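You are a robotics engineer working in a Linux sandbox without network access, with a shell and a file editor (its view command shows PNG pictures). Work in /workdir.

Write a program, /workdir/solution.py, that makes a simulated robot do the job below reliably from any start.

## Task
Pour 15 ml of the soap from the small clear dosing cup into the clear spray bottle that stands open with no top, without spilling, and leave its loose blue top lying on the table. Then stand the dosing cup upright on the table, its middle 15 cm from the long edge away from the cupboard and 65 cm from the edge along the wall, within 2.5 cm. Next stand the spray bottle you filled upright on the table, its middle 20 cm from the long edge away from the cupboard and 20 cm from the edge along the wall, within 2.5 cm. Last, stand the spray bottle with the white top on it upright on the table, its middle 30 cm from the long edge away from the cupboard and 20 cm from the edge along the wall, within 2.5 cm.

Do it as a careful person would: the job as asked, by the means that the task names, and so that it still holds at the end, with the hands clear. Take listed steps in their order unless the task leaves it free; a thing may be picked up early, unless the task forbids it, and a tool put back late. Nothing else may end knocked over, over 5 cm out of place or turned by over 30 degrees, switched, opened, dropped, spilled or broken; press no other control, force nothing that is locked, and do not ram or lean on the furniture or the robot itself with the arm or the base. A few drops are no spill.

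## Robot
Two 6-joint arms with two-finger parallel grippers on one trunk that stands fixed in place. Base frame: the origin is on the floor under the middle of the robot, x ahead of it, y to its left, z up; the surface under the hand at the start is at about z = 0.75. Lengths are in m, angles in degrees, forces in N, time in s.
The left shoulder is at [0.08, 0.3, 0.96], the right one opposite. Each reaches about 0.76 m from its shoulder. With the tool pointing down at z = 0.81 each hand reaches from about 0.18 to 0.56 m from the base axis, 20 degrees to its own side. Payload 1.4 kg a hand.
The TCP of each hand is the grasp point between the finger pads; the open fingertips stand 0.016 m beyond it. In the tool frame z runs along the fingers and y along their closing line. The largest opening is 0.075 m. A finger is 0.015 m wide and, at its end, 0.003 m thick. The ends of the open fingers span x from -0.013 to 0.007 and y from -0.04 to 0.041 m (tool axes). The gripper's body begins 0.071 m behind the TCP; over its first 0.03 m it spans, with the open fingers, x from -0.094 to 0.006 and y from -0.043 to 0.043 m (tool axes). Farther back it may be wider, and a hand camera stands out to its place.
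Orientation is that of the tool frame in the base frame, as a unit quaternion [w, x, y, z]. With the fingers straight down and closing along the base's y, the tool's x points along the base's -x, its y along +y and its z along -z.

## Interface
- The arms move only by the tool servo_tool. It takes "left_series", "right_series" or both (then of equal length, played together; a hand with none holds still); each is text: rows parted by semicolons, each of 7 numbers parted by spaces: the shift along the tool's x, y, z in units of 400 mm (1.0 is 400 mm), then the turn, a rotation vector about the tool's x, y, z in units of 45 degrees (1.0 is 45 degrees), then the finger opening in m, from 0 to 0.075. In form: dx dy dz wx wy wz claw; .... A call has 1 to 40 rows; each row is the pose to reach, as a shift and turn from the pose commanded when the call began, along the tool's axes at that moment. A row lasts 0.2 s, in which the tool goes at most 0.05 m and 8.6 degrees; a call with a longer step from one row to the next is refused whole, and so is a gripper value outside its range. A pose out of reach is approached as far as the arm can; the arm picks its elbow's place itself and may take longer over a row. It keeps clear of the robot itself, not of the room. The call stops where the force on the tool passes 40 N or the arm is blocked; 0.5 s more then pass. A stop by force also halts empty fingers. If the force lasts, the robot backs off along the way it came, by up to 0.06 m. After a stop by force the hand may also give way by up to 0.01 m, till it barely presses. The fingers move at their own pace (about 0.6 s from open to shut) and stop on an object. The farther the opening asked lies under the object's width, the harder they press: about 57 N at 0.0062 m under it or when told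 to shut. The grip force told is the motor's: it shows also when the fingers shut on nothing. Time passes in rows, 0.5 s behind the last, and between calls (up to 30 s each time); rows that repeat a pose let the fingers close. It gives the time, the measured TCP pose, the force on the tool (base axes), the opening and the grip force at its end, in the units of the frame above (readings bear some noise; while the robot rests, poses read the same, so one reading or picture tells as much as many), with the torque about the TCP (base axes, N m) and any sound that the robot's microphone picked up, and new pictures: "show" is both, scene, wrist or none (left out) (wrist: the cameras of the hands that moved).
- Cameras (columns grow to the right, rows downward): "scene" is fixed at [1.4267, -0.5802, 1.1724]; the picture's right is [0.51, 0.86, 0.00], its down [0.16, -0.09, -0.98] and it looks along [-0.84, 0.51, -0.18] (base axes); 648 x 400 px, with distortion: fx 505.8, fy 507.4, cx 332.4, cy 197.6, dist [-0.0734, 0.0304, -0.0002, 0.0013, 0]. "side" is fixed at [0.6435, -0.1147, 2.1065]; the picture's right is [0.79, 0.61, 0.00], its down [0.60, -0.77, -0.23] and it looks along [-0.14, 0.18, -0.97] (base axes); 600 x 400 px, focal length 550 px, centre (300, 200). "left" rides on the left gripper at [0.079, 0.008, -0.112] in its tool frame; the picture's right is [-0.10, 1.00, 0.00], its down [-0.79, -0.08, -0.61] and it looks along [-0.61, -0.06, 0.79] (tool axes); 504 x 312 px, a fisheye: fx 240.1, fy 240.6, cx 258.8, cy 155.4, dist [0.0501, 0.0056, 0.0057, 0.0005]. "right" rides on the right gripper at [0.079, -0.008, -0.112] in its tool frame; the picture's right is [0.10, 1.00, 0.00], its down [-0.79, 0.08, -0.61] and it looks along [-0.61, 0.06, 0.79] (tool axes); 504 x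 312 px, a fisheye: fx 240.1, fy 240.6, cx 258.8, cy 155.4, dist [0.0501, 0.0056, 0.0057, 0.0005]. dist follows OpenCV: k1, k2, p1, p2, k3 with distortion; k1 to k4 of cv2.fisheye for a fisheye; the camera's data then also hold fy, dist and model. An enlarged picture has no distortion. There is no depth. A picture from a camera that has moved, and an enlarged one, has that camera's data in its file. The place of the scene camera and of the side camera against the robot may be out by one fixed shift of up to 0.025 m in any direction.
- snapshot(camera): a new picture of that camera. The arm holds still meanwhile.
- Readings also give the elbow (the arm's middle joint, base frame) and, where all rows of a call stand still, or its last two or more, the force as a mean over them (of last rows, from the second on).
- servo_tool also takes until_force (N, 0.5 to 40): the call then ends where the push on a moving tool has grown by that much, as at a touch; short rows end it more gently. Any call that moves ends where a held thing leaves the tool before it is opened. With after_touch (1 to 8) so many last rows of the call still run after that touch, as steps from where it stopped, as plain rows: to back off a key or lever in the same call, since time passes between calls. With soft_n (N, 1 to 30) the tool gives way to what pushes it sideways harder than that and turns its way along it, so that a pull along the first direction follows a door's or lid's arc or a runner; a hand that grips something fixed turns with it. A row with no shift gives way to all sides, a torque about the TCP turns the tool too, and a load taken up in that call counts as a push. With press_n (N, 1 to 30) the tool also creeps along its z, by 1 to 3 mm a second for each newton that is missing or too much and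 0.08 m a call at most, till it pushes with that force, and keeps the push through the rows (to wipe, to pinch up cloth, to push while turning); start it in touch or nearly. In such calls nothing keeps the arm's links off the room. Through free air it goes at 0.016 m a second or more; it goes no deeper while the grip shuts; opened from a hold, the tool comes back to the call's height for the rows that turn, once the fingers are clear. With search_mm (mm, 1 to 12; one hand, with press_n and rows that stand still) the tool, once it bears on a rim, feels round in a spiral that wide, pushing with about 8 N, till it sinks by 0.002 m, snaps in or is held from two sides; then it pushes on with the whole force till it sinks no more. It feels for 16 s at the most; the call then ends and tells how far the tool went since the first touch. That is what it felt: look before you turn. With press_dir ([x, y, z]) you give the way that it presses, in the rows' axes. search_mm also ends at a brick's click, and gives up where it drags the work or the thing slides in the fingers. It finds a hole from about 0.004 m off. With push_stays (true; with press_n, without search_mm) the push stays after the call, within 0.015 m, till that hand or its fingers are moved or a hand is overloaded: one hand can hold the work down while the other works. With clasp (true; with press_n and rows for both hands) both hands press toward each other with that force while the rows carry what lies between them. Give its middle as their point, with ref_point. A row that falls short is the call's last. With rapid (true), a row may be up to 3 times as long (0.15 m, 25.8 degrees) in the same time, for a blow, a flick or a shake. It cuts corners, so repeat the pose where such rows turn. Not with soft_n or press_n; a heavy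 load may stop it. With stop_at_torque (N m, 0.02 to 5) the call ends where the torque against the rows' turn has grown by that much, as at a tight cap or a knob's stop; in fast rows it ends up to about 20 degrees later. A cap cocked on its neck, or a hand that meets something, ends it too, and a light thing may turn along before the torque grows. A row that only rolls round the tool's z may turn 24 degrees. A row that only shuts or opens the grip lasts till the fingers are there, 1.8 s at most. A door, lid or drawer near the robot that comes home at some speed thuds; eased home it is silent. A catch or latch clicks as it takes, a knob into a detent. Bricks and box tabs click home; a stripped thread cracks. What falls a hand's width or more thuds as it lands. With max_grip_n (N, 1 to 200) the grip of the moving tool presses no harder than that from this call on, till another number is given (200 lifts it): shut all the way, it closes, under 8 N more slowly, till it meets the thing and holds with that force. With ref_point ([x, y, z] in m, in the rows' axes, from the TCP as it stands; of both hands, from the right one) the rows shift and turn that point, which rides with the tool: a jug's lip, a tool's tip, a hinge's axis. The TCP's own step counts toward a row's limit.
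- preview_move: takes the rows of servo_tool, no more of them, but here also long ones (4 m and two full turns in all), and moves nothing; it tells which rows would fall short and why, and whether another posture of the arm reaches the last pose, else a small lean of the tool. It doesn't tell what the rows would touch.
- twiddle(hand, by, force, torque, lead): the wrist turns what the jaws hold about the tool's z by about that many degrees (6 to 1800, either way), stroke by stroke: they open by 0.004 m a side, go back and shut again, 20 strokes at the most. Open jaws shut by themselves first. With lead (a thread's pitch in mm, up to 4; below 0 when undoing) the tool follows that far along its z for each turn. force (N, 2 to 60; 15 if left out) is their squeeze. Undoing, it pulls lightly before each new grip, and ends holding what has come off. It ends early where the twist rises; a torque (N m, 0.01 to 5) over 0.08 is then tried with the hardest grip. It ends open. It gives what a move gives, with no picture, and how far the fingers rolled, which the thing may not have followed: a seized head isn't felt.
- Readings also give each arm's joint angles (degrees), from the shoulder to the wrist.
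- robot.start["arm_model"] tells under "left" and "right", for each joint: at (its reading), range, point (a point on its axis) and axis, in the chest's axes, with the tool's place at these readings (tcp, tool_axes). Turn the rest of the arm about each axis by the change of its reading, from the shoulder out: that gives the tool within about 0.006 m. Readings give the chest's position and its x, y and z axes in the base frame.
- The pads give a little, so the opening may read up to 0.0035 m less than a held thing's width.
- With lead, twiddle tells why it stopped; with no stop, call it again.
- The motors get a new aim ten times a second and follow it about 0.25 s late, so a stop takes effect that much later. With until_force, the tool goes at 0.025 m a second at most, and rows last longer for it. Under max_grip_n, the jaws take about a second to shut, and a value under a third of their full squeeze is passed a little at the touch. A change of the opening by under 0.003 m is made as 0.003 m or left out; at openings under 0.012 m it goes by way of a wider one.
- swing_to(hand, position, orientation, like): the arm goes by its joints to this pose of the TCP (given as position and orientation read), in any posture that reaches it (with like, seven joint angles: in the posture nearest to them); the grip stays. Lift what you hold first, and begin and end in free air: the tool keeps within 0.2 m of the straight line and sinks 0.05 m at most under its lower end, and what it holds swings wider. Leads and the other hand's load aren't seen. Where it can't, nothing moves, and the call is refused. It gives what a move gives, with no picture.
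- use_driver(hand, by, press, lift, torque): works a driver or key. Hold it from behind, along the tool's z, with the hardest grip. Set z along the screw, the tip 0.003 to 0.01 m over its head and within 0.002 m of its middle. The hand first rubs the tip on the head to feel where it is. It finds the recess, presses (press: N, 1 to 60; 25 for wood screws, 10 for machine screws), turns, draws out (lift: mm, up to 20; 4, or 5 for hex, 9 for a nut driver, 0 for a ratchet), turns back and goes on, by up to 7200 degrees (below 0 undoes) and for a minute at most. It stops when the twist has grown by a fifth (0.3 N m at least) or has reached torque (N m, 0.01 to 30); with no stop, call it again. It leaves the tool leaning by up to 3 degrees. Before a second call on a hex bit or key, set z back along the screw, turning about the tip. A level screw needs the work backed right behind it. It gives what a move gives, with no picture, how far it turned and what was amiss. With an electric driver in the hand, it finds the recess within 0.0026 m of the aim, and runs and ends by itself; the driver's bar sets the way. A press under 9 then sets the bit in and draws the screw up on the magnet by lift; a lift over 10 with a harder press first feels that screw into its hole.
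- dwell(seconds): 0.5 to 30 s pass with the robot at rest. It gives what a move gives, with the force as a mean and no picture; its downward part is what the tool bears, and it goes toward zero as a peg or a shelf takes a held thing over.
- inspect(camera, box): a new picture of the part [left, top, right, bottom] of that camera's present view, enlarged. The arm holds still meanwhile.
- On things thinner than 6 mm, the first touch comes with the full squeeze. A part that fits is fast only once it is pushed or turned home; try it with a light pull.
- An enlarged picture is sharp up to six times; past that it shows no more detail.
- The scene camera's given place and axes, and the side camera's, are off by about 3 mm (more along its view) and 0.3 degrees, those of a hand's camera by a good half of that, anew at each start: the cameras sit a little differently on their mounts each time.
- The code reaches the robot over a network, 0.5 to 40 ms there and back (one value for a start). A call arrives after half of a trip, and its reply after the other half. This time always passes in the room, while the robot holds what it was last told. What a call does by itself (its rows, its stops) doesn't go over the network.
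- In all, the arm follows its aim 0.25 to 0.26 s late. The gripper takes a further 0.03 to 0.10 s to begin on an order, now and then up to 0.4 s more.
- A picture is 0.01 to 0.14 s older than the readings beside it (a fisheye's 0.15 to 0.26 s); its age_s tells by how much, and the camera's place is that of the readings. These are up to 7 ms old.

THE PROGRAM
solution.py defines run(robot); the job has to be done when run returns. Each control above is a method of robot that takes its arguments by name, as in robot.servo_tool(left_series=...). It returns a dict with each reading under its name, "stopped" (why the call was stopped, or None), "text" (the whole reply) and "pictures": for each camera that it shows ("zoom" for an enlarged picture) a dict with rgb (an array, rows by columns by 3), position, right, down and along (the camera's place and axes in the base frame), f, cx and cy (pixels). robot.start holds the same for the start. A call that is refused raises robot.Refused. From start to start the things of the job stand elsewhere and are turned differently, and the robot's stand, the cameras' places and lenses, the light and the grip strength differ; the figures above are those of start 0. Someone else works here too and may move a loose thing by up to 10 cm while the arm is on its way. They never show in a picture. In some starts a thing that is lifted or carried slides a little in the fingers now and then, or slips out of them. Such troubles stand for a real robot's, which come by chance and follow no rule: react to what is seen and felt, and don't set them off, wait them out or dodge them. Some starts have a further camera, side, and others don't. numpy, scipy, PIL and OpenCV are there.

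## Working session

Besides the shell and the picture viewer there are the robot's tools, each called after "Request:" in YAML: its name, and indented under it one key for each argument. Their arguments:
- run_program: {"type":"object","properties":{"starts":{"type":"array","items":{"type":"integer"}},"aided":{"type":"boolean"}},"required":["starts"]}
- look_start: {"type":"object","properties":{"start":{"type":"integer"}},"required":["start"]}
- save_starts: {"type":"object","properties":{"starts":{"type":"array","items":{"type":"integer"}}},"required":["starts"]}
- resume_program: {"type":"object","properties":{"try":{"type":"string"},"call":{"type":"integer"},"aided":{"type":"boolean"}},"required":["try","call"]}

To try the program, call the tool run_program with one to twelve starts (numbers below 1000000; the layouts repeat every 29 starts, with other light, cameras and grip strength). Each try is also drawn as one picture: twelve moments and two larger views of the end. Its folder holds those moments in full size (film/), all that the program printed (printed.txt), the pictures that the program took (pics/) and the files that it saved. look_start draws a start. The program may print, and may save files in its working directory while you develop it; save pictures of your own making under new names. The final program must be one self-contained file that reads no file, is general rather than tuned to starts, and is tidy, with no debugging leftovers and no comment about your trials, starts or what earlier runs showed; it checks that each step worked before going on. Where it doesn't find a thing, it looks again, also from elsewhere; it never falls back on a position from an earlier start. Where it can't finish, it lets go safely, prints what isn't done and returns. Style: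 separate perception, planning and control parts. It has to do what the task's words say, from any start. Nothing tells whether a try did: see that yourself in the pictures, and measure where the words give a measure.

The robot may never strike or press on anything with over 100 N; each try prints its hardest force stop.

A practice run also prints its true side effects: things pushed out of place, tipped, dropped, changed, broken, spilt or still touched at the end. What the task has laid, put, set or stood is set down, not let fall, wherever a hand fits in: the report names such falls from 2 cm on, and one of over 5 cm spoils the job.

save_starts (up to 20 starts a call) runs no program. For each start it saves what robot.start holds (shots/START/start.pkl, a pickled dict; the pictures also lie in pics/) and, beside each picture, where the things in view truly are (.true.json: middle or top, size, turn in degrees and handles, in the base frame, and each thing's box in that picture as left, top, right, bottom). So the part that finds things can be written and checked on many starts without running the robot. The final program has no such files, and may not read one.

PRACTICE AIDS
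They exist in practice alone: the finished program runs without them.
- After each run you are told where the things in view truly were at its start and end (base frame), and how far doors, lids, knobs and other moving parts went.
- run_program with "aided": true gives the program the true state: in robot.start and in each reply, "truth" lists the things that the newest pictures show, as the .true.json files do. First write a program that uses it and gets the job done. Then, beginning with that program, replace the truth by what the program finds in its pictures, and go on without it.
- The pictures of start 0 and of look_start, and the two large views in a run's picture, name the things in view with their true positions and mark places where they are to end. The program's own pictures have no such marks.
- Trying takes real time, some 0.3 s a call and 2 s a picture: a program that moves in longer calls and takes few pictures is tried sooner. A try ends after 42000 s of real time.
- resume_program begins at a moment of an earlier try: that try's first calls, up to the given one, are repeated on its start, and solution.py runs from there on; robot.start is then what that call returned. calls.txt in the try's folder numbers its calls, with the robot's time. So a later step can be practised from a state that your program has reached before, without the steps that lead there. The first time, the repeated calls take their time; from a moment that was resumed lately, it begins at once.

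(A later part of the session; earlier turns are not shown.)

```bash
cd /workdir && cat src/3_perception.py
```

```text
# ---------------------------------------------------------------------------------------------------
# Perception
# ---------------------------------------------------------------------------------------------------

SEARCH_AREA = table_grid(0.18 + 0.003 * np.arange(256), -0.55 + 0.003 * np.arange(352))
SEEN, RECOGNISED, CERTAIN = 0.55, 0.65, 0.8  # share of a thing's edges that show
SOAP, WOOD = (-1, 2, -1), (1, 0, -1)  # mixes of red, green and blue in which these stand out
DRIFT = 0.002  # a thing that is no farther off than this needs no search
NO_BLINDS = np.empty((0, 4))

Fit = namedtuple('Fit', 'pose score doubt view')


def camera_pose(picture):
    axes = np.column_stack([picture[k] for k in ('right', 'down', 'along')])
    return pose(picture['position'], rot(rotvec(axes)))


def in_sight(X, eye, blinds):
    """Which of the points no sphere hides from the eye."""
    centres = blinds[:, :3] - eye
    along = unit(X - eye) @ centres.T
    nearest = np.clip(along, 0, norm(X - eye)[:, None])
    hidden = norm(centres) ** 2 + nearest * (nearest - 2 * along) < blinds[:, 3] ** 2
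    return ~hidden[:, norm(centres) > 0.05].any(1)


class View:
    """An undistorted picture, its camera's pose in the room, and spheres that block the sight."""

    def __init__(self, picture, T, blinds=NO_BLINDS):
        self.rgb = np.ascontiguousarray(picture['rgb'], np.uint8)
        self.f, self.centre = picture['f'], np.array([picture['cx'], picture['cy']])
        self.eye, self.axes, self.blinds = T[:3, 3], T[:3, :3], blinds
        self.fields, self.tints = {}, {}

    def project(self, X):
        d = (X - self.eye) @ self.axes
        return self.centre + self.f * d[..., :2] / np.maximum(d[..., 2:], 1e-3)

    def shows(self, X):
        pixels = self.project(X)
        return ((pixels > 1) & (pixels < np.array(self.rgb.shape[1::-1]) - 2)).all(-1)

    def visible(self, X):
        return in_sight(X, self.eye, self.blinds) & self.shows(X)

    def contour(self, shape, T):
        """The part of a thing's contour that is not hidden."""
        X, N = shape.contour(T, self.eye)
        free = self.visible(X)
        return (X[free], N[free]) if free.mean() > 0.2 else (X, N)

    def pixel_size(self, point):
        return max((point - self.eye) @ self.axes[:, 2] / self.f, 1e-4)

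    def sample(self, image, X):
        return cv2.remap(image, self.project(X).astype(np.float32), None, cv2.INTER_LINEAR)

    def tint(self, mix):
        """A mix of the colour channels that does not depend on the brightness."""
        if mix not in self.tints:
            rgb = cv2.GaussianBlur(np.float32(self.rgb), (0, 0), 1)
            self.tints[mix] = rgb @ np.float32(mix) / (rgb.sum(2) + 10)
        return self.tints[mix]

    def edges(self, point):
        """Sharp edges as vectors of doubled angle, up to 1 long, at a scale that suits the point."""
        sigma = round(2 * max(1.0, 0.0003 / self.pixel_size(point))) / 2
        if sigma not in self.fields:
            field = np.zeros(self.rgb.shape[:2], np.complex64)
            for channel in cv2.split(self.rgb):
                image = cv2.GaussianBlur(np.sqrt(np.float32(channel) + 8), (0, 0), 0.9 * sigma)
                field += (cv2.Sobel(image, -1, 1, 0) + 1j * cv2.Sobel(image, -1, 0, 1)) ** 2
            size = np.sqrt(np.abs(field)) + 1e-4
            around = cv2.GaussianBlur(size, (0, 0), 4 * sigma)
            grain = float(np.percentile(size[::3, ::3], 40))
            field *= np.tanh(np.maximum(size - 0.8 * around, 0) / (around + 1.5 * grain)) / size ** 2
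            self.fields[sigma] = np.dstack([field.real, field.imag])
        return self.fields[sigma]

    def edge_directions(self, X, N):
        t = unit(self.project(X + 1e-3 * np.cross(N, X - self.eye)) - self.project(X))
        return np.stack([t[:, 1] ** 2 - t[:, 0] ** 2, -2 * t[:, 0] * t[:, 1]], -1)

    def edge_match(self, X, N, offsets):
        """How well the picture shows each edge point, at each offset along its normal."""
        field = self.sample(self.edges(X.mean(0)), X[:, None] + N[:, None] * offsets[:, None])
        cosine = (unit(field) * self.edge_directions(X, N)[:, None]).sum(2)
        return norm(field) * np.maximum(cosine, 0) ** 4


def scan(view, contour, shifts, blur):
    """How well a contour matches the picture's edges at each shift."""
    X, N = (a[::2] for a in contour)
    middle = X.mean(0)
    field = cv2.GaussianBlur(view.edges(middle), (0, 0), max(blur / view.pixel_size(middle), 0.3))
    seen = view.sample(field, X + shifts.reshape(-1, 1, 3))
    return np.einsum('spk,pk->s', seen, view.edge_directions(X, N)).reshape(shifts.shape[:-1]) / len(X)


def peaks(score, size):
    return zip(*np.nonzero((score == cv2.dilate(score, np.ones((size, size)))) & (score > 0)))


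def share_shown(support):
    return np.minimum(support / 0.4, 1).mean()


def refine(view, shape, T, reach, lean):
    """Draw the pose onto the edges within reach; the thing's axis is expected to turn by no more than lean.

    The score is the share of the edges that show, lowered if most of the thing is hidden. The doubt is the
    covariance of a shift and of a turn about the thing's middle.
    """
    axis = T[:3, 2]
    for width in np.geomspace(reach, 0.0004, 12):
        middle = apply(T, shape.middle)
        width = max(width, view.pixel_size(middle))
        offsets = np.linspace(-2.5, 2.5, 31) * width
        X, N = view.contour(shape, T)
        likely = view.edge_match(X, N, offsets) ** 3 * np.exp(-0.5 * (offsets / width) ** 2) + 1e-9
        support = likely.max(1) ** (1 / 3)
        weight = (support / (4 * width)) ** 2
        A = np.hstack([N, np.cross(X - middle, N)])
        evidence = A.T @ (A * weight[:, None])
        pull = 1.3 * A.T @ (weight * (likely @ offsets) / likely.sum(1))
        pull[3:] += np.cross(T[:3, 2], axis) / lean ** 2
        step = np.linalg.solve(evidence + inv(scatter(0.03, lean)), pull)
        T = pose(step[:3]) @ turn_about(middle, step[3:]) @ T
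    depth = np.r_[0.015 * (middle - view.eye), 0, 0, 0]
    doubt = inv(evidence + np.eye(6)) + np.outer(depth, depth) + scatter(0.0003, 0.8 * DEG)
    visible = view.visible(shape.contour(T, view.eye)[0]).mean()
    return Fit(T, share_shown(support) * min(2 * visible, 1), doubt, view)


def shore_shown(view, T):
    """The share that shows of the best level line round the wall of a cup at T."""
    shores = revolve([(CUP.bore_at(level), level) for level in np.arange(0.006, 0.04, 0.001)])
    X = shores.reshape(-1, 3)
    N = ring_normals(X, apply(inv(T), view.eye)) @ T[:3, :3].T
    support = view.edge_match(apply(T, X), N, np.linspace(-0.0006, 0.0006, 7)).max(1)
    return max(map(share_shown, support.reshape(len(shores), -1)))


def judged_by_soap(found):
    """The fit of an upright cup, rated down if its foot lacks soap and, from close by, up for the soap's shore.

    Against the light the clear rim hardly shows, and the soap with its shadow looks like a cup.
    """
    T, score, _, view = found
    if norm(T[:3, 3] - view.eye) < 0.36:
        score = max(score, (score + shore_shown(view, T)) / 2)
    green = np.median(view.sample(view.tint(SOAP), apply(T, revolve([(0.014, 0.002)]))))
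    return found._replace(score=score - np.interp(green, [0.015, 0.045], [0.25, 0]))


def best_fit(view, shape, guesses, shifts, lean, likely=0.06):
    """Try each guess at a pose with each shift of a grid, and refine the first guess and the best matches.

    The farther a fit lies from the first guess, measured by the likely distance, the better it has to be.
    """
    starts = [(np.inf, guesses[0])]
    for T in guesses:
        score = scan(view, view.contour(shape, T), shifts, 0.0008)
        starts += [(score[i], pose(shifts[i]) @ T) for i in peaks(score, 5)]
    starts.sort(key=lambda start: -start[0])
    fits = [refine(view, shape, T, DRIFT, lean) for _, T in starts[:7]]
    if shape is CUP and tilt_of(guesses[0]) < 10 * DEG:
        fits = [judged_by_soap(found) for found in fits]

    def merit(found):
        shift, turn = norm(discrepancy(shape, guesses[0], found).reshape(2, 3))
        return found.score + 0.05 * (found is fits[0]) - 0.1 * (shift ** 2 + (turn / 8) ** 2) / likely ** 2

    return max(fits, key=merit)


def shift_grid(a, b, reach):
    steps = np.arange(-reach, reach + 1e-6, 0.0015)
    return steps[:, None, None] * a + steps[:, None] * b


def fit(view, shape, expected, reach, lean):
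    """The thing's best pose within reach of the expected one."""
    if reach <= DRIFT:
        return refine(view, shape, expected, reach, lean)
    middle = apply(expected, shape.middle)
    ray, layer = unit(middle - view.eye), 0.05 * norm(middle - view.eye)
    across, layers = unit(np.cross(ray, view.axes[:, 1])), int(min(reach, 0.04) / layer)
    guesses = [pose(ray * depth * layer) @ turn_about(middle, ray * roll * lean) @ expected
               for roll in ((0, -1.5, 1.5) if lean > DEG else (0,))
               for depth in sorted(range(-layers, layers + 1), key=abs)]
    shifts = shift_grid(across, np.cross(ray, across), reach)
    return best_fit(view, shape, guesses, shifts, lean, min(0.8 * reach + 0.4 * layer, 0.06))


def fit_held(view, shape, before, hand):
    """The fit of a held thing: where it was, unless it fits clearly better turned or slid, a little or far down."""
    near = refine(view, shape, before, 0.0007, DEG)
    if near.score > CERTAIN:
        return near
    jaws, axis = hand[:3, 1], before[:3, 2]
    guesses = [turn_about(hand[:3, 3], jaws * turn * DEG) @ before for turn in sorted(range(-18, 19, 3), key=abs)]
    shifts = shift_grid(axis, np.cross(jaws, axis), 0.018)
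    fits = [best_fit(view, shape, [T @ pose(-UP * slide) for T in guesses], shifts, DEG)
            for slide in (0, 0.026) if slide < shape.height - shape.grip_height]
    far = max(fits, key=lambda found: found.score)
    return far if far.score > near.score + 0.12 else near


def likely_places(view, shape):
    """Places on the table where the picture may show the thing standing, the likeliest first."""
    cell, score = 32, np.zeros(SEARCH_AREA.shape[:2])
    for i, j in itertools.product(*(range(0, n, cell) for n in score.shape)):
        part = SEARCH_AREA[i:i + cell, j:j + cell]
        if view.shows(part + shape.middle).any():
            centre = part.mean((0, 1))
            score[i:i + cell, j:j + cell] = scan(view, shape.contour(pose(centre), view.eye), part - centre, 0.001)
    return [SEARCH_AREA[i] for i in sorted(peaks(score, 15), key=lambda i: -score[i])[:8]]


def discrepancy(shape, expected, found):
    """The shift of a thing's middle and the turn of its axis from where it was expected to its fit."""
    shift = apply(found.pose, shape.middle) - apply(expected, shape.middle)
    return np.r_[shift, rotvec(align(expected, found.pose)[:3, :3])]


def standing(foot, eye):
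    """The upright pose on the table that lies on the line of sight to a thing's foot."""
    return pose(eye + (foot - eye) * (TABLE_Z - eye[2]) / (foot[2] - eye[2]))


def soap_amount(view, shape, T):
    """The soap in a vessel that stands at T, read off the far shore of its surface."""
    levels, band = np.arange(-0.002, 0.046, 0.0001), 10
    angles = heading_of(-apply(inv(T), view.eye)) + np.linspace(-55, 55, 45) * DEG
    r = shape.bore_at(levels)[:, None]
    shores = np.dstack([r * np.cos(angles), r * np.sin(angles), levels[:, None] + 0 * angles])
    green = np.median(view.sample(view.tint(SOAP), apply(T, shores)), 1)
    drop = np.convolve(green, np.repeat([-1, 1], band) / band, 'valid')
    return shape.volume_at(levels[drop.argmax() + band] - MENISCUS) if drop.max() > 0.02 else 0.0


def wood_border(view, grid):
    """For each point of a grid on the table: the length of wood border that faces -x, and +y, there."""
    wood = view.tint(WOOD)
    pixels, borders = view.project(grid), []
    for axis, sign in ((0, 1), (1, -1)):
        tangent, inward = unit(np.gradient(pixels, axis=1 - axis)), sign * np.gradient(pixels, axis=axis)
        inward = 2 * unit(inward - tangent * (inward * tangent).sum(-1, keepdims=True))
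        inside, outside = (cv2.remap(wood, np.float32(pixels + d), None, cv2.INTER_LINEAR, borderValue=np.nan)
                           for d in (inward, -inward))
        borders.append(np.nan_to_num(np.tanh((inside - outside) / 0.08)) * norm(grid[0, 1] - grid[0, 0]))
    return np.array(borders)


def find_table(views):
    """The pose of the table's near corner at the wall, with x along the wall, or None."""
    grid = table_grid(np.arange(0.12, 0.9, 0.003), np.arange(-0.4, 0.75, 0.003))

    def best_corner(yaw):
        R = rot(UP * yaw)
        long_edge, wall_edge = np.mean([wood_border(view, grid @ R.T) for view in views], 0)
        long_edge, wall_edge = long_edge.cumsum(1), wall_edge[::-1].cumsum(0)[::-1]
        i = np.unravel_index((long_edge + wall_edge).argmax(), long_edge.shape)
        return long_edge[i] + wall_edge[i], yaw, min(long_edge[i], wall_edge[i]), pose(R @ grid[i], R)

    yaw = 0
    for steps in (np.arange(-20, 21) * DEG, np.arange(-3, 4) * DEG / 4):
        _, yaw, seen, table = max(map(best_corner, yaw + steps))
    return table if seen > 0.05 else None


def find_clutter(views, table, poses):
    """Points in whatever else is on the table: it stands out from the wood in all views that show it."""
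    grid = table_grid(np.arange(0.08, 0.62, 0.01), np.arange(-0.95, -0.06, 0.01)).reshape(-1, 1, 3)
    columns = apply(table, grid + UP * (np.arange(0.01, 0.12, 0.01)[:, None] - TABLE_Z))
    seen = np.array([view.shows(columns) for view in views])
    filled = seen.any(0)
    for view, shown in zip(views, seen):
        green = cv2.GaussianBlur(view.rgb[..., 1], (0, 0), 1)
        wood = cv2.medianBlur(green, int(0.13 / view.pixel_size(columns.mean((0, 1)))) | 1)
        odd = np.uint8((green > 1.8 * wood) & (view.tint(WOOD) < 0.06))
        for shape, T in poses.items():
            cv2.fillConvexPoly(odd, cv2.convexHull(np.int32(view.project(shape.hull(T, 0.005)))), 0)
        filled &= (view.sample(cv2.dilate(odd, np.ones((3, 3))), columns) > 0) | ~shown
    return columns[np.logical_and.accumulate(filled, 1)]


class Camera:
    """Takes enlarged pictures of given parts of the room. It is fixed, or rides on an arm."""

    def __init__(self, robot, name, arm=None):
        self.robot, self.name, self.arm = robot, name, arm
        self.lens = robot.start['pictures'][name]
        self.size = np.array(self.lens['rgb'].shape[1::-1])
        self.mount = inv(arm.pose if arm else np.eye(4)) @ camera_pose(self.lens)
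        self.error, self.lean = (0.005, 3 * DEG) if arm else (0.0015, 0.3 * DEG)  # how far off it shows things

    @property
    def pose(self):
        return self.arm.pose @ self.mount if self.arm else self.mount

    def is_above(self, T):
        return unit(self.pose[:3, 3] - T[:3, 3])[2] > 0.8

    def centred(self, seen, point):
        """A fixed copy of the camera, shifted so that what it has seen lies in line with the point."""
        twin, ray = copy.copy(self), unit(seen - self.pose[:3, 3])
        twin.arm, twin.error, twin.mount = None, 0.0004, pose(np.cross(ray, np.cross(ray, seen - point))) @ self.pose
        return twin

    def pixels(self, X):
        d = apply(inv(self.pose), X)
        angle = np.arctan2(norm(d[:, :2]), d[:, 2])
        t = angle if self.lens.get('model') == 'fisheye' else np.tan(np.minimum(angle, 1))
        k1, k2 = self.lens.get('dist', (0, 0))[:2]
        radius = self.lens['f'] * t * (1 + k1 * t ** 2 + k2 * t ** 4)
        return unit(d[:, :2]) * radius[:, None] + [self.lens['cx'], self.lens['cy']]

    def enlarge(self, low, high, blinds=NO_BLINDS):
        box = [int(v) for v in (*np.maximum(low, 0), *np.minimum(high, self.size))]
        return View(self.robot.inspect(camera=self.name, box=box)['pictures']['zoom'], self.pose, blinds)

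    def look(self, X, blinds=NO_BLINDS):
        """A view that holds these points, or None if their middle lies outside the picture."""
        pixels = self.pixels(X)
        middle = (pixels.min(0) + pixels.max(0)) / 2
        half = np.maximum(np.ptp(pixels, axis=0), self.size.min() / 6) / 2
        inside = ((middle > 0) & (middle < self.size)).all()
        return self.enlarge(middle - half, middle + half, blinds) if inside else None

    def overview(self, zoom):
        """One large view of the table, put together from enlarged parts."""
        size, f = self.size * zoom, self.lens['f'] * zoom
        centre = np.array([self.lens['cx'], self.lens['cy']]) * zoom
        canvas = np.zeros((size[1], size[0], 3), np.uint8)
        tiles = self.pixels(SEARCH_AREA[::8, ::8].reshape(-1, 3)) * zoom // self.size
        for tile in np.unique(tiles[((tiles >= 0) & (tiles < zoom)).all(1)], axis=0):
            part = self.enlarge(tile * self.size / zoom - 5, (tile + 1) * self.size / zoom + 5)
            M = np.column_stack([np.eye(2) * f / part.f, centre - part.centre * f / part.f])
            cv2.warpAffine(part.rgb, M, size.tolist(), canvas, borderMode=cv2.BORDER_TRANSPARENT)
        return View(dict(rgb=canvas, f=f, cx=centre[0], cy=centre[1]), self.pose)

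    def measure(self, shape, expected, reach, lean, blinds):
        """The thing's fit in a new picture, or None if it is hidden or not near the expected pose."""
        eye = self.pose[:3, 3]
        if in_sight(shape.contour(expected, eye)[0], eye, blinds).mean() < 0.3:
            return None
        view = self.look(shape.hull(expected, reach + 0.005), blinds)
        found = view and fit(view, shape, expected, reach, lean)
        return found if found and found.score > SEEN else None

    def search(self, shape, overview, blinds):
        """The thing's fit wherever it stands, or None; its likeliest places get a closer look."""
        guesses = [fit(overview, shape, pose(place), 0.003, self.lean) for place in likely_places(overview, shape)]
        fits = []
        for guess in sorted(guesses, key=lambda f: -f.score)[:3]:
            found = self.measure(shape, guess.pose, 0.008, self.lean, blinds)
            if found and found.score > RECOGNISED and abs(found.pose[2, 3] - TABLE_Z) < 0.05:
                fits.append(found)
                if found.score > CERTAIN:
                    break
        return max(fits, key=lambda f: f.score, default=None)


class Room:
    """What is known of the table and of the things that stand on it."""

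    def __init__(self, robot, arms):
        self.cameras = [Camera(robot, name) for name in ('scene', 'side') if name in robot.start['pictures']]
        self.arms, self.aligned = arms, set()
        self.poses, self.table, self.clutter = {}, None, np.empty((0, 3))

    def place(self, from_long_edge, from_wall):
        return apply(self.table, [from_long_edge, -from_wall, 0])

    def missing(self):
        return [shape for shape in SHAPES if shape not in self.poses]

    def all_poses(self):
        return {**self.poses, **{arm.load: arm.load_pose for arm in self.arms if arm.load}}

    def onlookers(self, busy=None):
        """The fixed cameras and those of the hands that are not busy."""
        return self.cameras + [arm.camera for arm in self.arms if arm is not busy]

    def blinds(self, shape):
        """Spheres for all that may hide the thing: the arms and the other things."""
        others = [other.spheres(T) for other, T in self.all_poses().items() if other is not shape]
        return np.vstack(others + [arm.spheres for arm in self.arms])

    def measure(self, camera, shape, reach):
        lean = camera.lean if shape in self.poses else 5 * DEG
        return camera.measure(shape, self.all_poses()[shape], reach, lean, self.blinds(shape))

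    def locate(self, camera, shape):
        """The fit of a standing thing about its known place, or None."""
        slack = camera.arm.slack(apply(self.poses[shape], shape.middle)) if camera.arm else 0
        return self.measure(camera, shape, min(0.01 + slack, 0.09))

    def sight(self, arm, shape, reach=None):
        """Clues to a hand's pose from its camera's view of a standing thing."""
        found = self.measure(arm.camera, shape, reach) if reach else self.locate(arm.camera, shape)
        return [arm.clue(shape, self.poses[shape], found, hand=-1)] if found else []

    def track(self, arm, cameras, reach):
        """Clues to the pose of a hand's load from other cameras."""
        return [arm.clue(arm.load, arm.load_pose, found, scatter(camera.error, 1.5 * DEG), hand=1, hold=1)
                for camera in cameras if (found := self.measure(camera, arm.load, reach))]

    def orient(self, arm, shapes):
        """Correct the hand's pose by those of the things that its camera shows. Tells whether there are any."""
        nearest_first = sorted(shapes, key=lambda shape: norm(self.poses[shape][:3, 3] - arm.pose[:3, 3]))
        return any([arm.learn(self.sight(arm, shape)) for shape in nearest_first])

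    def survey(self):
        """Find the things and the table afresh, and shift the fixed cameras so that they agree on them."""
        self.poses, views = {}, []
        for camera in self.cameras:
            view = camera.overview(3)
            fits = {shape: camera.search(shape, view, self.blinds(shape)) for shape in SHAPES}
            feet, shift = {shape: found.pose[:3, 3] for shape, found in fits.items() if found}, np.zeros(3)
            if feet and camera not in self.aligned:
                errors = [self.poses[shape][:3, 3] - foot for shape, foot in feet.items() if shape in self.poses]
                errors = [error for error in errors if norm(error) < 0.06]
                shift = np.median(errors or [UP * (TABLE_Z - foot[2]) for foot in feet.values()], 0)
                camera.mount, view.eye = pose(shift) @ camera.mount, view.eye + shift
                self.aligned.add(camera)
            for shape, foot in feet.items():
                self.poses.setdefault(shape, standing(foot + shift, view.eye))
            views.append(view)
        if self.table is None:
            self.table = find_table(views)

    def search(self, arm):
        """Look for what is still missing with a hand's camera."""
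        self.orient(arm, self.poses)
        view = arm.camera.overview(3)
        for shape in self.missing():
            found = arm.camera.search(shape, view, self.blinds(shape))
            if found:
                self.poses[shape] = pose(np.r_[found.pose[:2, 3], TABLE_Z])
        if self.table is None:
            self.table = find_table([view])

    def follow(self, shape, cameras):
        """The pose of a standing thing where it was or round about, or None if no camera shows it."""
        for camera in cameras:
            found = self.measure(camera, shape, 0.01 + 3 * camera.error)
            if found and found.score > RECOGNISED:
                return standing(found.pose[:3, 3], found.view.eye)
        around = apply(self.poses[shape], revolve([(0.15, 0), (0.15, shape.height)]).reshape(-1, 3))
        for camera in cameras:
            view = camera.look(around)
            found = view and camera.search(shape, view, self.blinds(shape))
            if found and norm(found.pose[:2, 3] - self.poses[shape][:2, 3]) < 0.15:
                return standing(found.pose[:3, 3], found.view.eye)
        return None

    def update(self, busy=None):
        """Look at all that stands again. Tells how far each thing that is in sight has moved."""
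        before = dict(self.poses)
        seen = {shape: T for shape in before if (T := self.follow(shape, self.cameras)) is not None}
        self.poses.update(seen)
        for arm in self.arms:
            if arm is not busy and before.keys() - seen.keys() and self.orient(arm, seen):
                for shape in before.keys() - seen.keys():
                    if (T := self.follow(shape, [arm.camera])) is not None:
                        seen[shape] = T if norm(T[:3, 3] - before[shape][:3, 3]) > 0.02 else before[shape]
                self.poses.update(seen)
        self.clutter = find_clutter([camera.overview(1) for camera in self.cameras], self.table, self.all_poses())
        return {shape: norm(T[:3, 3] - before[shape][:3, 3]) for shape, T in seen.items()}

    def amount_in(self, shape):
        """The soap in a standing vessel, by the cameras that show it best; a flat view counts the most."""
        cameras = [camera for camera in self.onlookers() if not camera.is_above(self.poses[shape])]
        fits = [found for camera in cameras if (found := self.locate(camera, shape))]
        if not fits:
            raise Trouble(f'the level in the {shape.name} is not seen')
        best = max(found.score for found in fits)
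        amounts, slopes = np.transpose([(soap_amount(view, shape, T), unit(view.eye - T[:3, 3])[2])
                                        for T, score, _, view in fits if score > best - 0.08])
        return np.average(amounts, weights=(amounts > 0) / slopes ** 2 + 1e-6)

    def height_of(self, arm):
        """How high the arm's load hangs: where the line of sight to its foot passes over its place."""
        T = arm.load_pose
        for camera in self.onlookers(arm):
            found = not camera.is_above(T) and self.measure(camera, arm.load, 0.012)
            if found:
                eye, ray = found.view.eye, found.pose[:3, 3] - found.view.eye
                return eye[2] + ray[2] * norm(T[:2, 3] - eye[:2]) / norm(ray[:2]) - TABLE_Z
        return T[2, 3] - TABLE_Z
```

```bash
cd /workdir && cat dev/sum.py && cat dev/trace.py | head -120
```

```text
"""sum.py RUNPREFIX : pour summary per try"""
import sys,glob,re,numpy as np
for d in sorted(glob.glob('/workdir/runs/%s*'%sys.argv[1])):
    L=open(d+'/trace.txt').read().split('\n'); out=[]; soap=[]; lip=[]; te=[]
    def flush():
        global soap
        if soap: out.append('['+' '.join(soap)+']'); soap=[]
    W=[]
    for l in L:
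        m=re.search(r'soap (\w+) (\w+) ([\d.]+)',l)
        if m: soap.append(('' if soap and last==m[1] else m[1][0]+':')+'%.1f'%float(m[3])); last=m[1]
        if 'WATCH' in l:
            v=[float(x) for x in re.findall(r'-?\d+\.?\d*',l)]
            W.append('%.0f%s=%s'%(v[4],'/%.0f'%v[9] if len(v)>9 else '',','.join(soap)[2:])); soap=[]
            if v[1]>0 and len(v)>9 and v[9]>57: lip.append(v[6:9])
        if 'TAKE' in l or 'PUT' in l or 'TROUBLE' in l:
            out+=W[-4:]; W=[]; flush()
            if 'TROUBLE' in l: out.append('!')
    flush(); lip=np.array(lip)
    print(d.split('start')[1],' '.join(out),*(('lip',lip.min(0),lip.max(0)) if len(lip) else ()))


# ======== development trace (not part of the final file) ========
import pickle as _pk, time as _tm, traceback as _tb
np.set_printoptions(precision=1, suppress=True, linewidth=200)
_TN = {CUP: 'dosing cup', OPEN_BOTTLE: 'tall spray bottle', CAPPED_BOTTLE: 'slim spray bottle'}
_SN = {CUP: 'cup', OPEN_BOTTLE: 'bot', CAPPED_BOTTLE: 'slim'}
_S = dict(n=0, t=0, truth={}, cam='', fits=[], views=[], calls=[]); _LOG = []
def _p(*a): _LOG.append('%6.1f ' % _S['t'] + ' '.join(str(x) for x in a))
class _Robot:
    def __init__(s, r):
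        s.r, s.start, s.Refused = r, dict(r.start), r.Refused
        if _NO_SIDE: s.start['pictures'] = {k: v for k, v in r.start['pictures'].items() if k != 'side'}
        _S['truth'].update({t['name']: t for t in r.start.get('truth', [])})
    def __getattr__(s, name):
        def call(**kw):
            r = getattr(s.r, name)(**kw)
            _S['t'] = r.get('time', _S['t']); _S['truth'].update({t['name']: t for t in r.get('truth') or []})
            if name == 'inspect': _S['n'] += 1; _S['cam'] = kw['camera']
            else: _S['calls'].append((name, kw, {k: v for k, v in r.items() if k != 'pictures'}))
            if r['stopped']: _p('STOPPED', r['stopped'])
            for k in r:
                if 'sound' in k or 'heard' in k: _p('SOUND', r[k])
            return r
        return call
def _wrap(owner, name, after=None, before=None):
    f = owner[name] if isinstance(owner, dict) else getattr(owner, name, None)
    if f is None: return
    def g(*a, **k):
        if before: before(*a, **k)
        r = f(*a, **k)
        if after: after(r, *a, **k)
        return r
    owner.__setitem__(name, g) if isinstance(owner, dict) else setattr(owner, name, g)
def _view(v, cam, *a): v.n, v.cam = _S['n'], cam.name; _S['views'].append((v.n, v.cam, v.eye.copy(), v.axes.copy()))
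def _fit(F, view, shape, expected, reach=0, lean=0, *a):
    if not hasattr(view, 'n'): return
    held = isinstance(reach, np.ndarray)
    if held: reach, lean = 0.02, DEG
    d = apply(F.pose, shape.middle) - apply(expected, shape.middle)
    _S['fits'].append((view.n, view.cam, _SN[shape], expected, reach, lean, F.pose, F.score, view.eye.copy(), view.axes.copy(), view.blinds, dict(_S['truth'])))
    _p('   #%d %-5s %-4s %.2f vis %.2f' % (view.n, 'HELD' if held else view.cam, _SN[shape], F.score, len(view.contour(shape, F.pose)[0]) / len(shape.contour(F.pose, view.eye)[0])), d * 1e3, rotvec(align(expected, F.pose)[:3, :3]) / DEG, 'tilt %.1f' % (tilt_of(F.pose) / DEG))
def _true(shape, T):
    t = _S['truth'].get(_TN[shape])
    if not t: return ''
    return 'vs truth %s tilt %.1f/%s' % ((apply(T, UP * t['size'][2] / 2) - t['centre']) * 1e3, tilt_of(T) / DEG, t['tilt'])
def _pre(arm, *a, **k): _S['before'] = arm.pose
def _corr(ok, arm, *a, **k):
    _p('  learn', ok, (arm.pose[:3, 3] - _S['before'][:3, 3]) * 1e3, 'shift', np.round(arm.shift[:3, 3] * 1e3), 'twist', rotvec(arm.twist[:3, :3]) / DEG,
       *((_true(arm.load, arm.load_pose), 'hold', apply(inv(arm.hold), 0 * UP) * 1e3, '%.1f' % (np.arcsin(-arm.hold[2, 2]) / DEG)) if arm.load else ()))
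def _follow(_, arm, way, free=True):
    r = _S['calls'][-1][2]
    _p('  move', arm.side, len(way), 'to', np.round(way[-1][:3, 3] * 1e3), 'miss', (arm.pose[:3, 3] - way[-1][:3, 3]) * 1e3, 'q', np.round(arm.joints(arm.pose) / DEG), 'F', np.round(r[arm.side + '_force']), 'w %.1f' % (arm.width * 1e3))
_wrap(Camera, 'enlarge', _view); _wrap(globals(), 'fit', _fit); _wrap(globals(), 'fit_held', _fit); _wrap(Handler, 'has_slipped', lambda r, *a: r and _p('SLIPPED')); _wrap(Arm, 'learn', _corr, _pre); _wrap(Arm, 'follow', _follow)
_wrap(globals(), 'soap_amount', lambda r, v, sh, *a: _p('      soap', _SN[sh], v.cam, '%.2f ml' % r))
_wrap(globals(), 'find_table', lambda T, v: _p('table', None if T is None else (T[:3, 3] * 1e3, round(heading_of(T[:3, 0]) / DEG, 2))))
def _chosen(p, why):
    _p(' plan', why, '%.2f' % p.cost)
    if isinstance(p.choice, Pour): _G['pour'] = p.choice
_G = {}
_wrap(globals(), 'chosen', before=_chosen)
_wrap(Room, 'height_of', lambda h, room, arm: _p('  height %.1f' % (h * 1e3), _S['truth'].get(_TN[arm.load], {}).get('foot_top_z'), _S['truth'].get(_TN[arm.load], {}).get('tilt')))
_wrap(Room, 'update', lambda m, room, *a: _p('update', *['%s %s %s' % (_SN[s], T[:2, 3] * 1e3, _true(s, T)) for s, T in room.poses.items()], 'clutter', len(room.clutter)))
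def _watch(ml, d, *a):
    pour, C = _G['pour'], d.arm.load_pose; R = rot(-UP * pour.heading); rel = apply(C, pour.lip) - apply(pour.bottle, UP * OPEN_BOTTLE.height); extra = ()
    if _S['truth']:
        c, b = (_S['truth'][_TN[s]] for s in (CUP, OPEN_BOTTLE))
        extra = ('true', R @ (rel + np.subtract(c['centre'], b['centre']) - apply(C, CUP.middle) + apply(pour.bottle, OPEN_BOTTLE.middle)), c['tilt'])
    _p(' WATCH lip', R @ rel * 1e3, 'tilt %.1f ml %.2f' % (tilt_of(C) / DEG, ml or 0), *[x * 1e3 if isinstance(x, np.ndarray) else x for x in extra])
_wrap(Doser, 'aim', _watch); _wrap(Doser, 'level', lambda ml, d, g: tilt_of(d.arm.load_pose) > 1 and _watch(ml, d))
for _n in ('take', 'put', 'set_down', 'park', 'survey', 'let_go'):
    _wrap(Handler, _n, before=lambda *a, _n=_n, **k: _p(_n.upper(), *[_SN[x] for x in a if isinstance(x, Shape)]))
_wrap(Trouble, '__init__', before=lambda s, *a: _p('TROUBLE', *a))
_run = run
def run(robot):
    t0, c0 = _tm.time(), _tm.process_time()
    try: _run(_Robot(robot))
    except Exception: _p(_tb.format_exc()); print(_tb.format_exc()[-600:])
    open('trace.txt', 'w').write('\n'.join(_LOG) + '\n'); _pk.dump(_S, open('trace.pkl', 'wb'))
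    import resource; print('pictures', _S['n'], 'MB', resource.getrusage(0).ru_maxrss // 1024, 'real %.0f cpu %.0f' % (_tm.time() - t0, _tm.process_time() - c0), [l for l in _LOG if 'SLIPPED' in l or 'SOUND' in l])
_wrap(globals(), 'chosen', before=lambda p, why: isinstance(p.choice, Pour) and _p(' POUR spin %.0f heading %.0f' % (p.choice.spin / DEG, p.choice.heading / DEG)))
```

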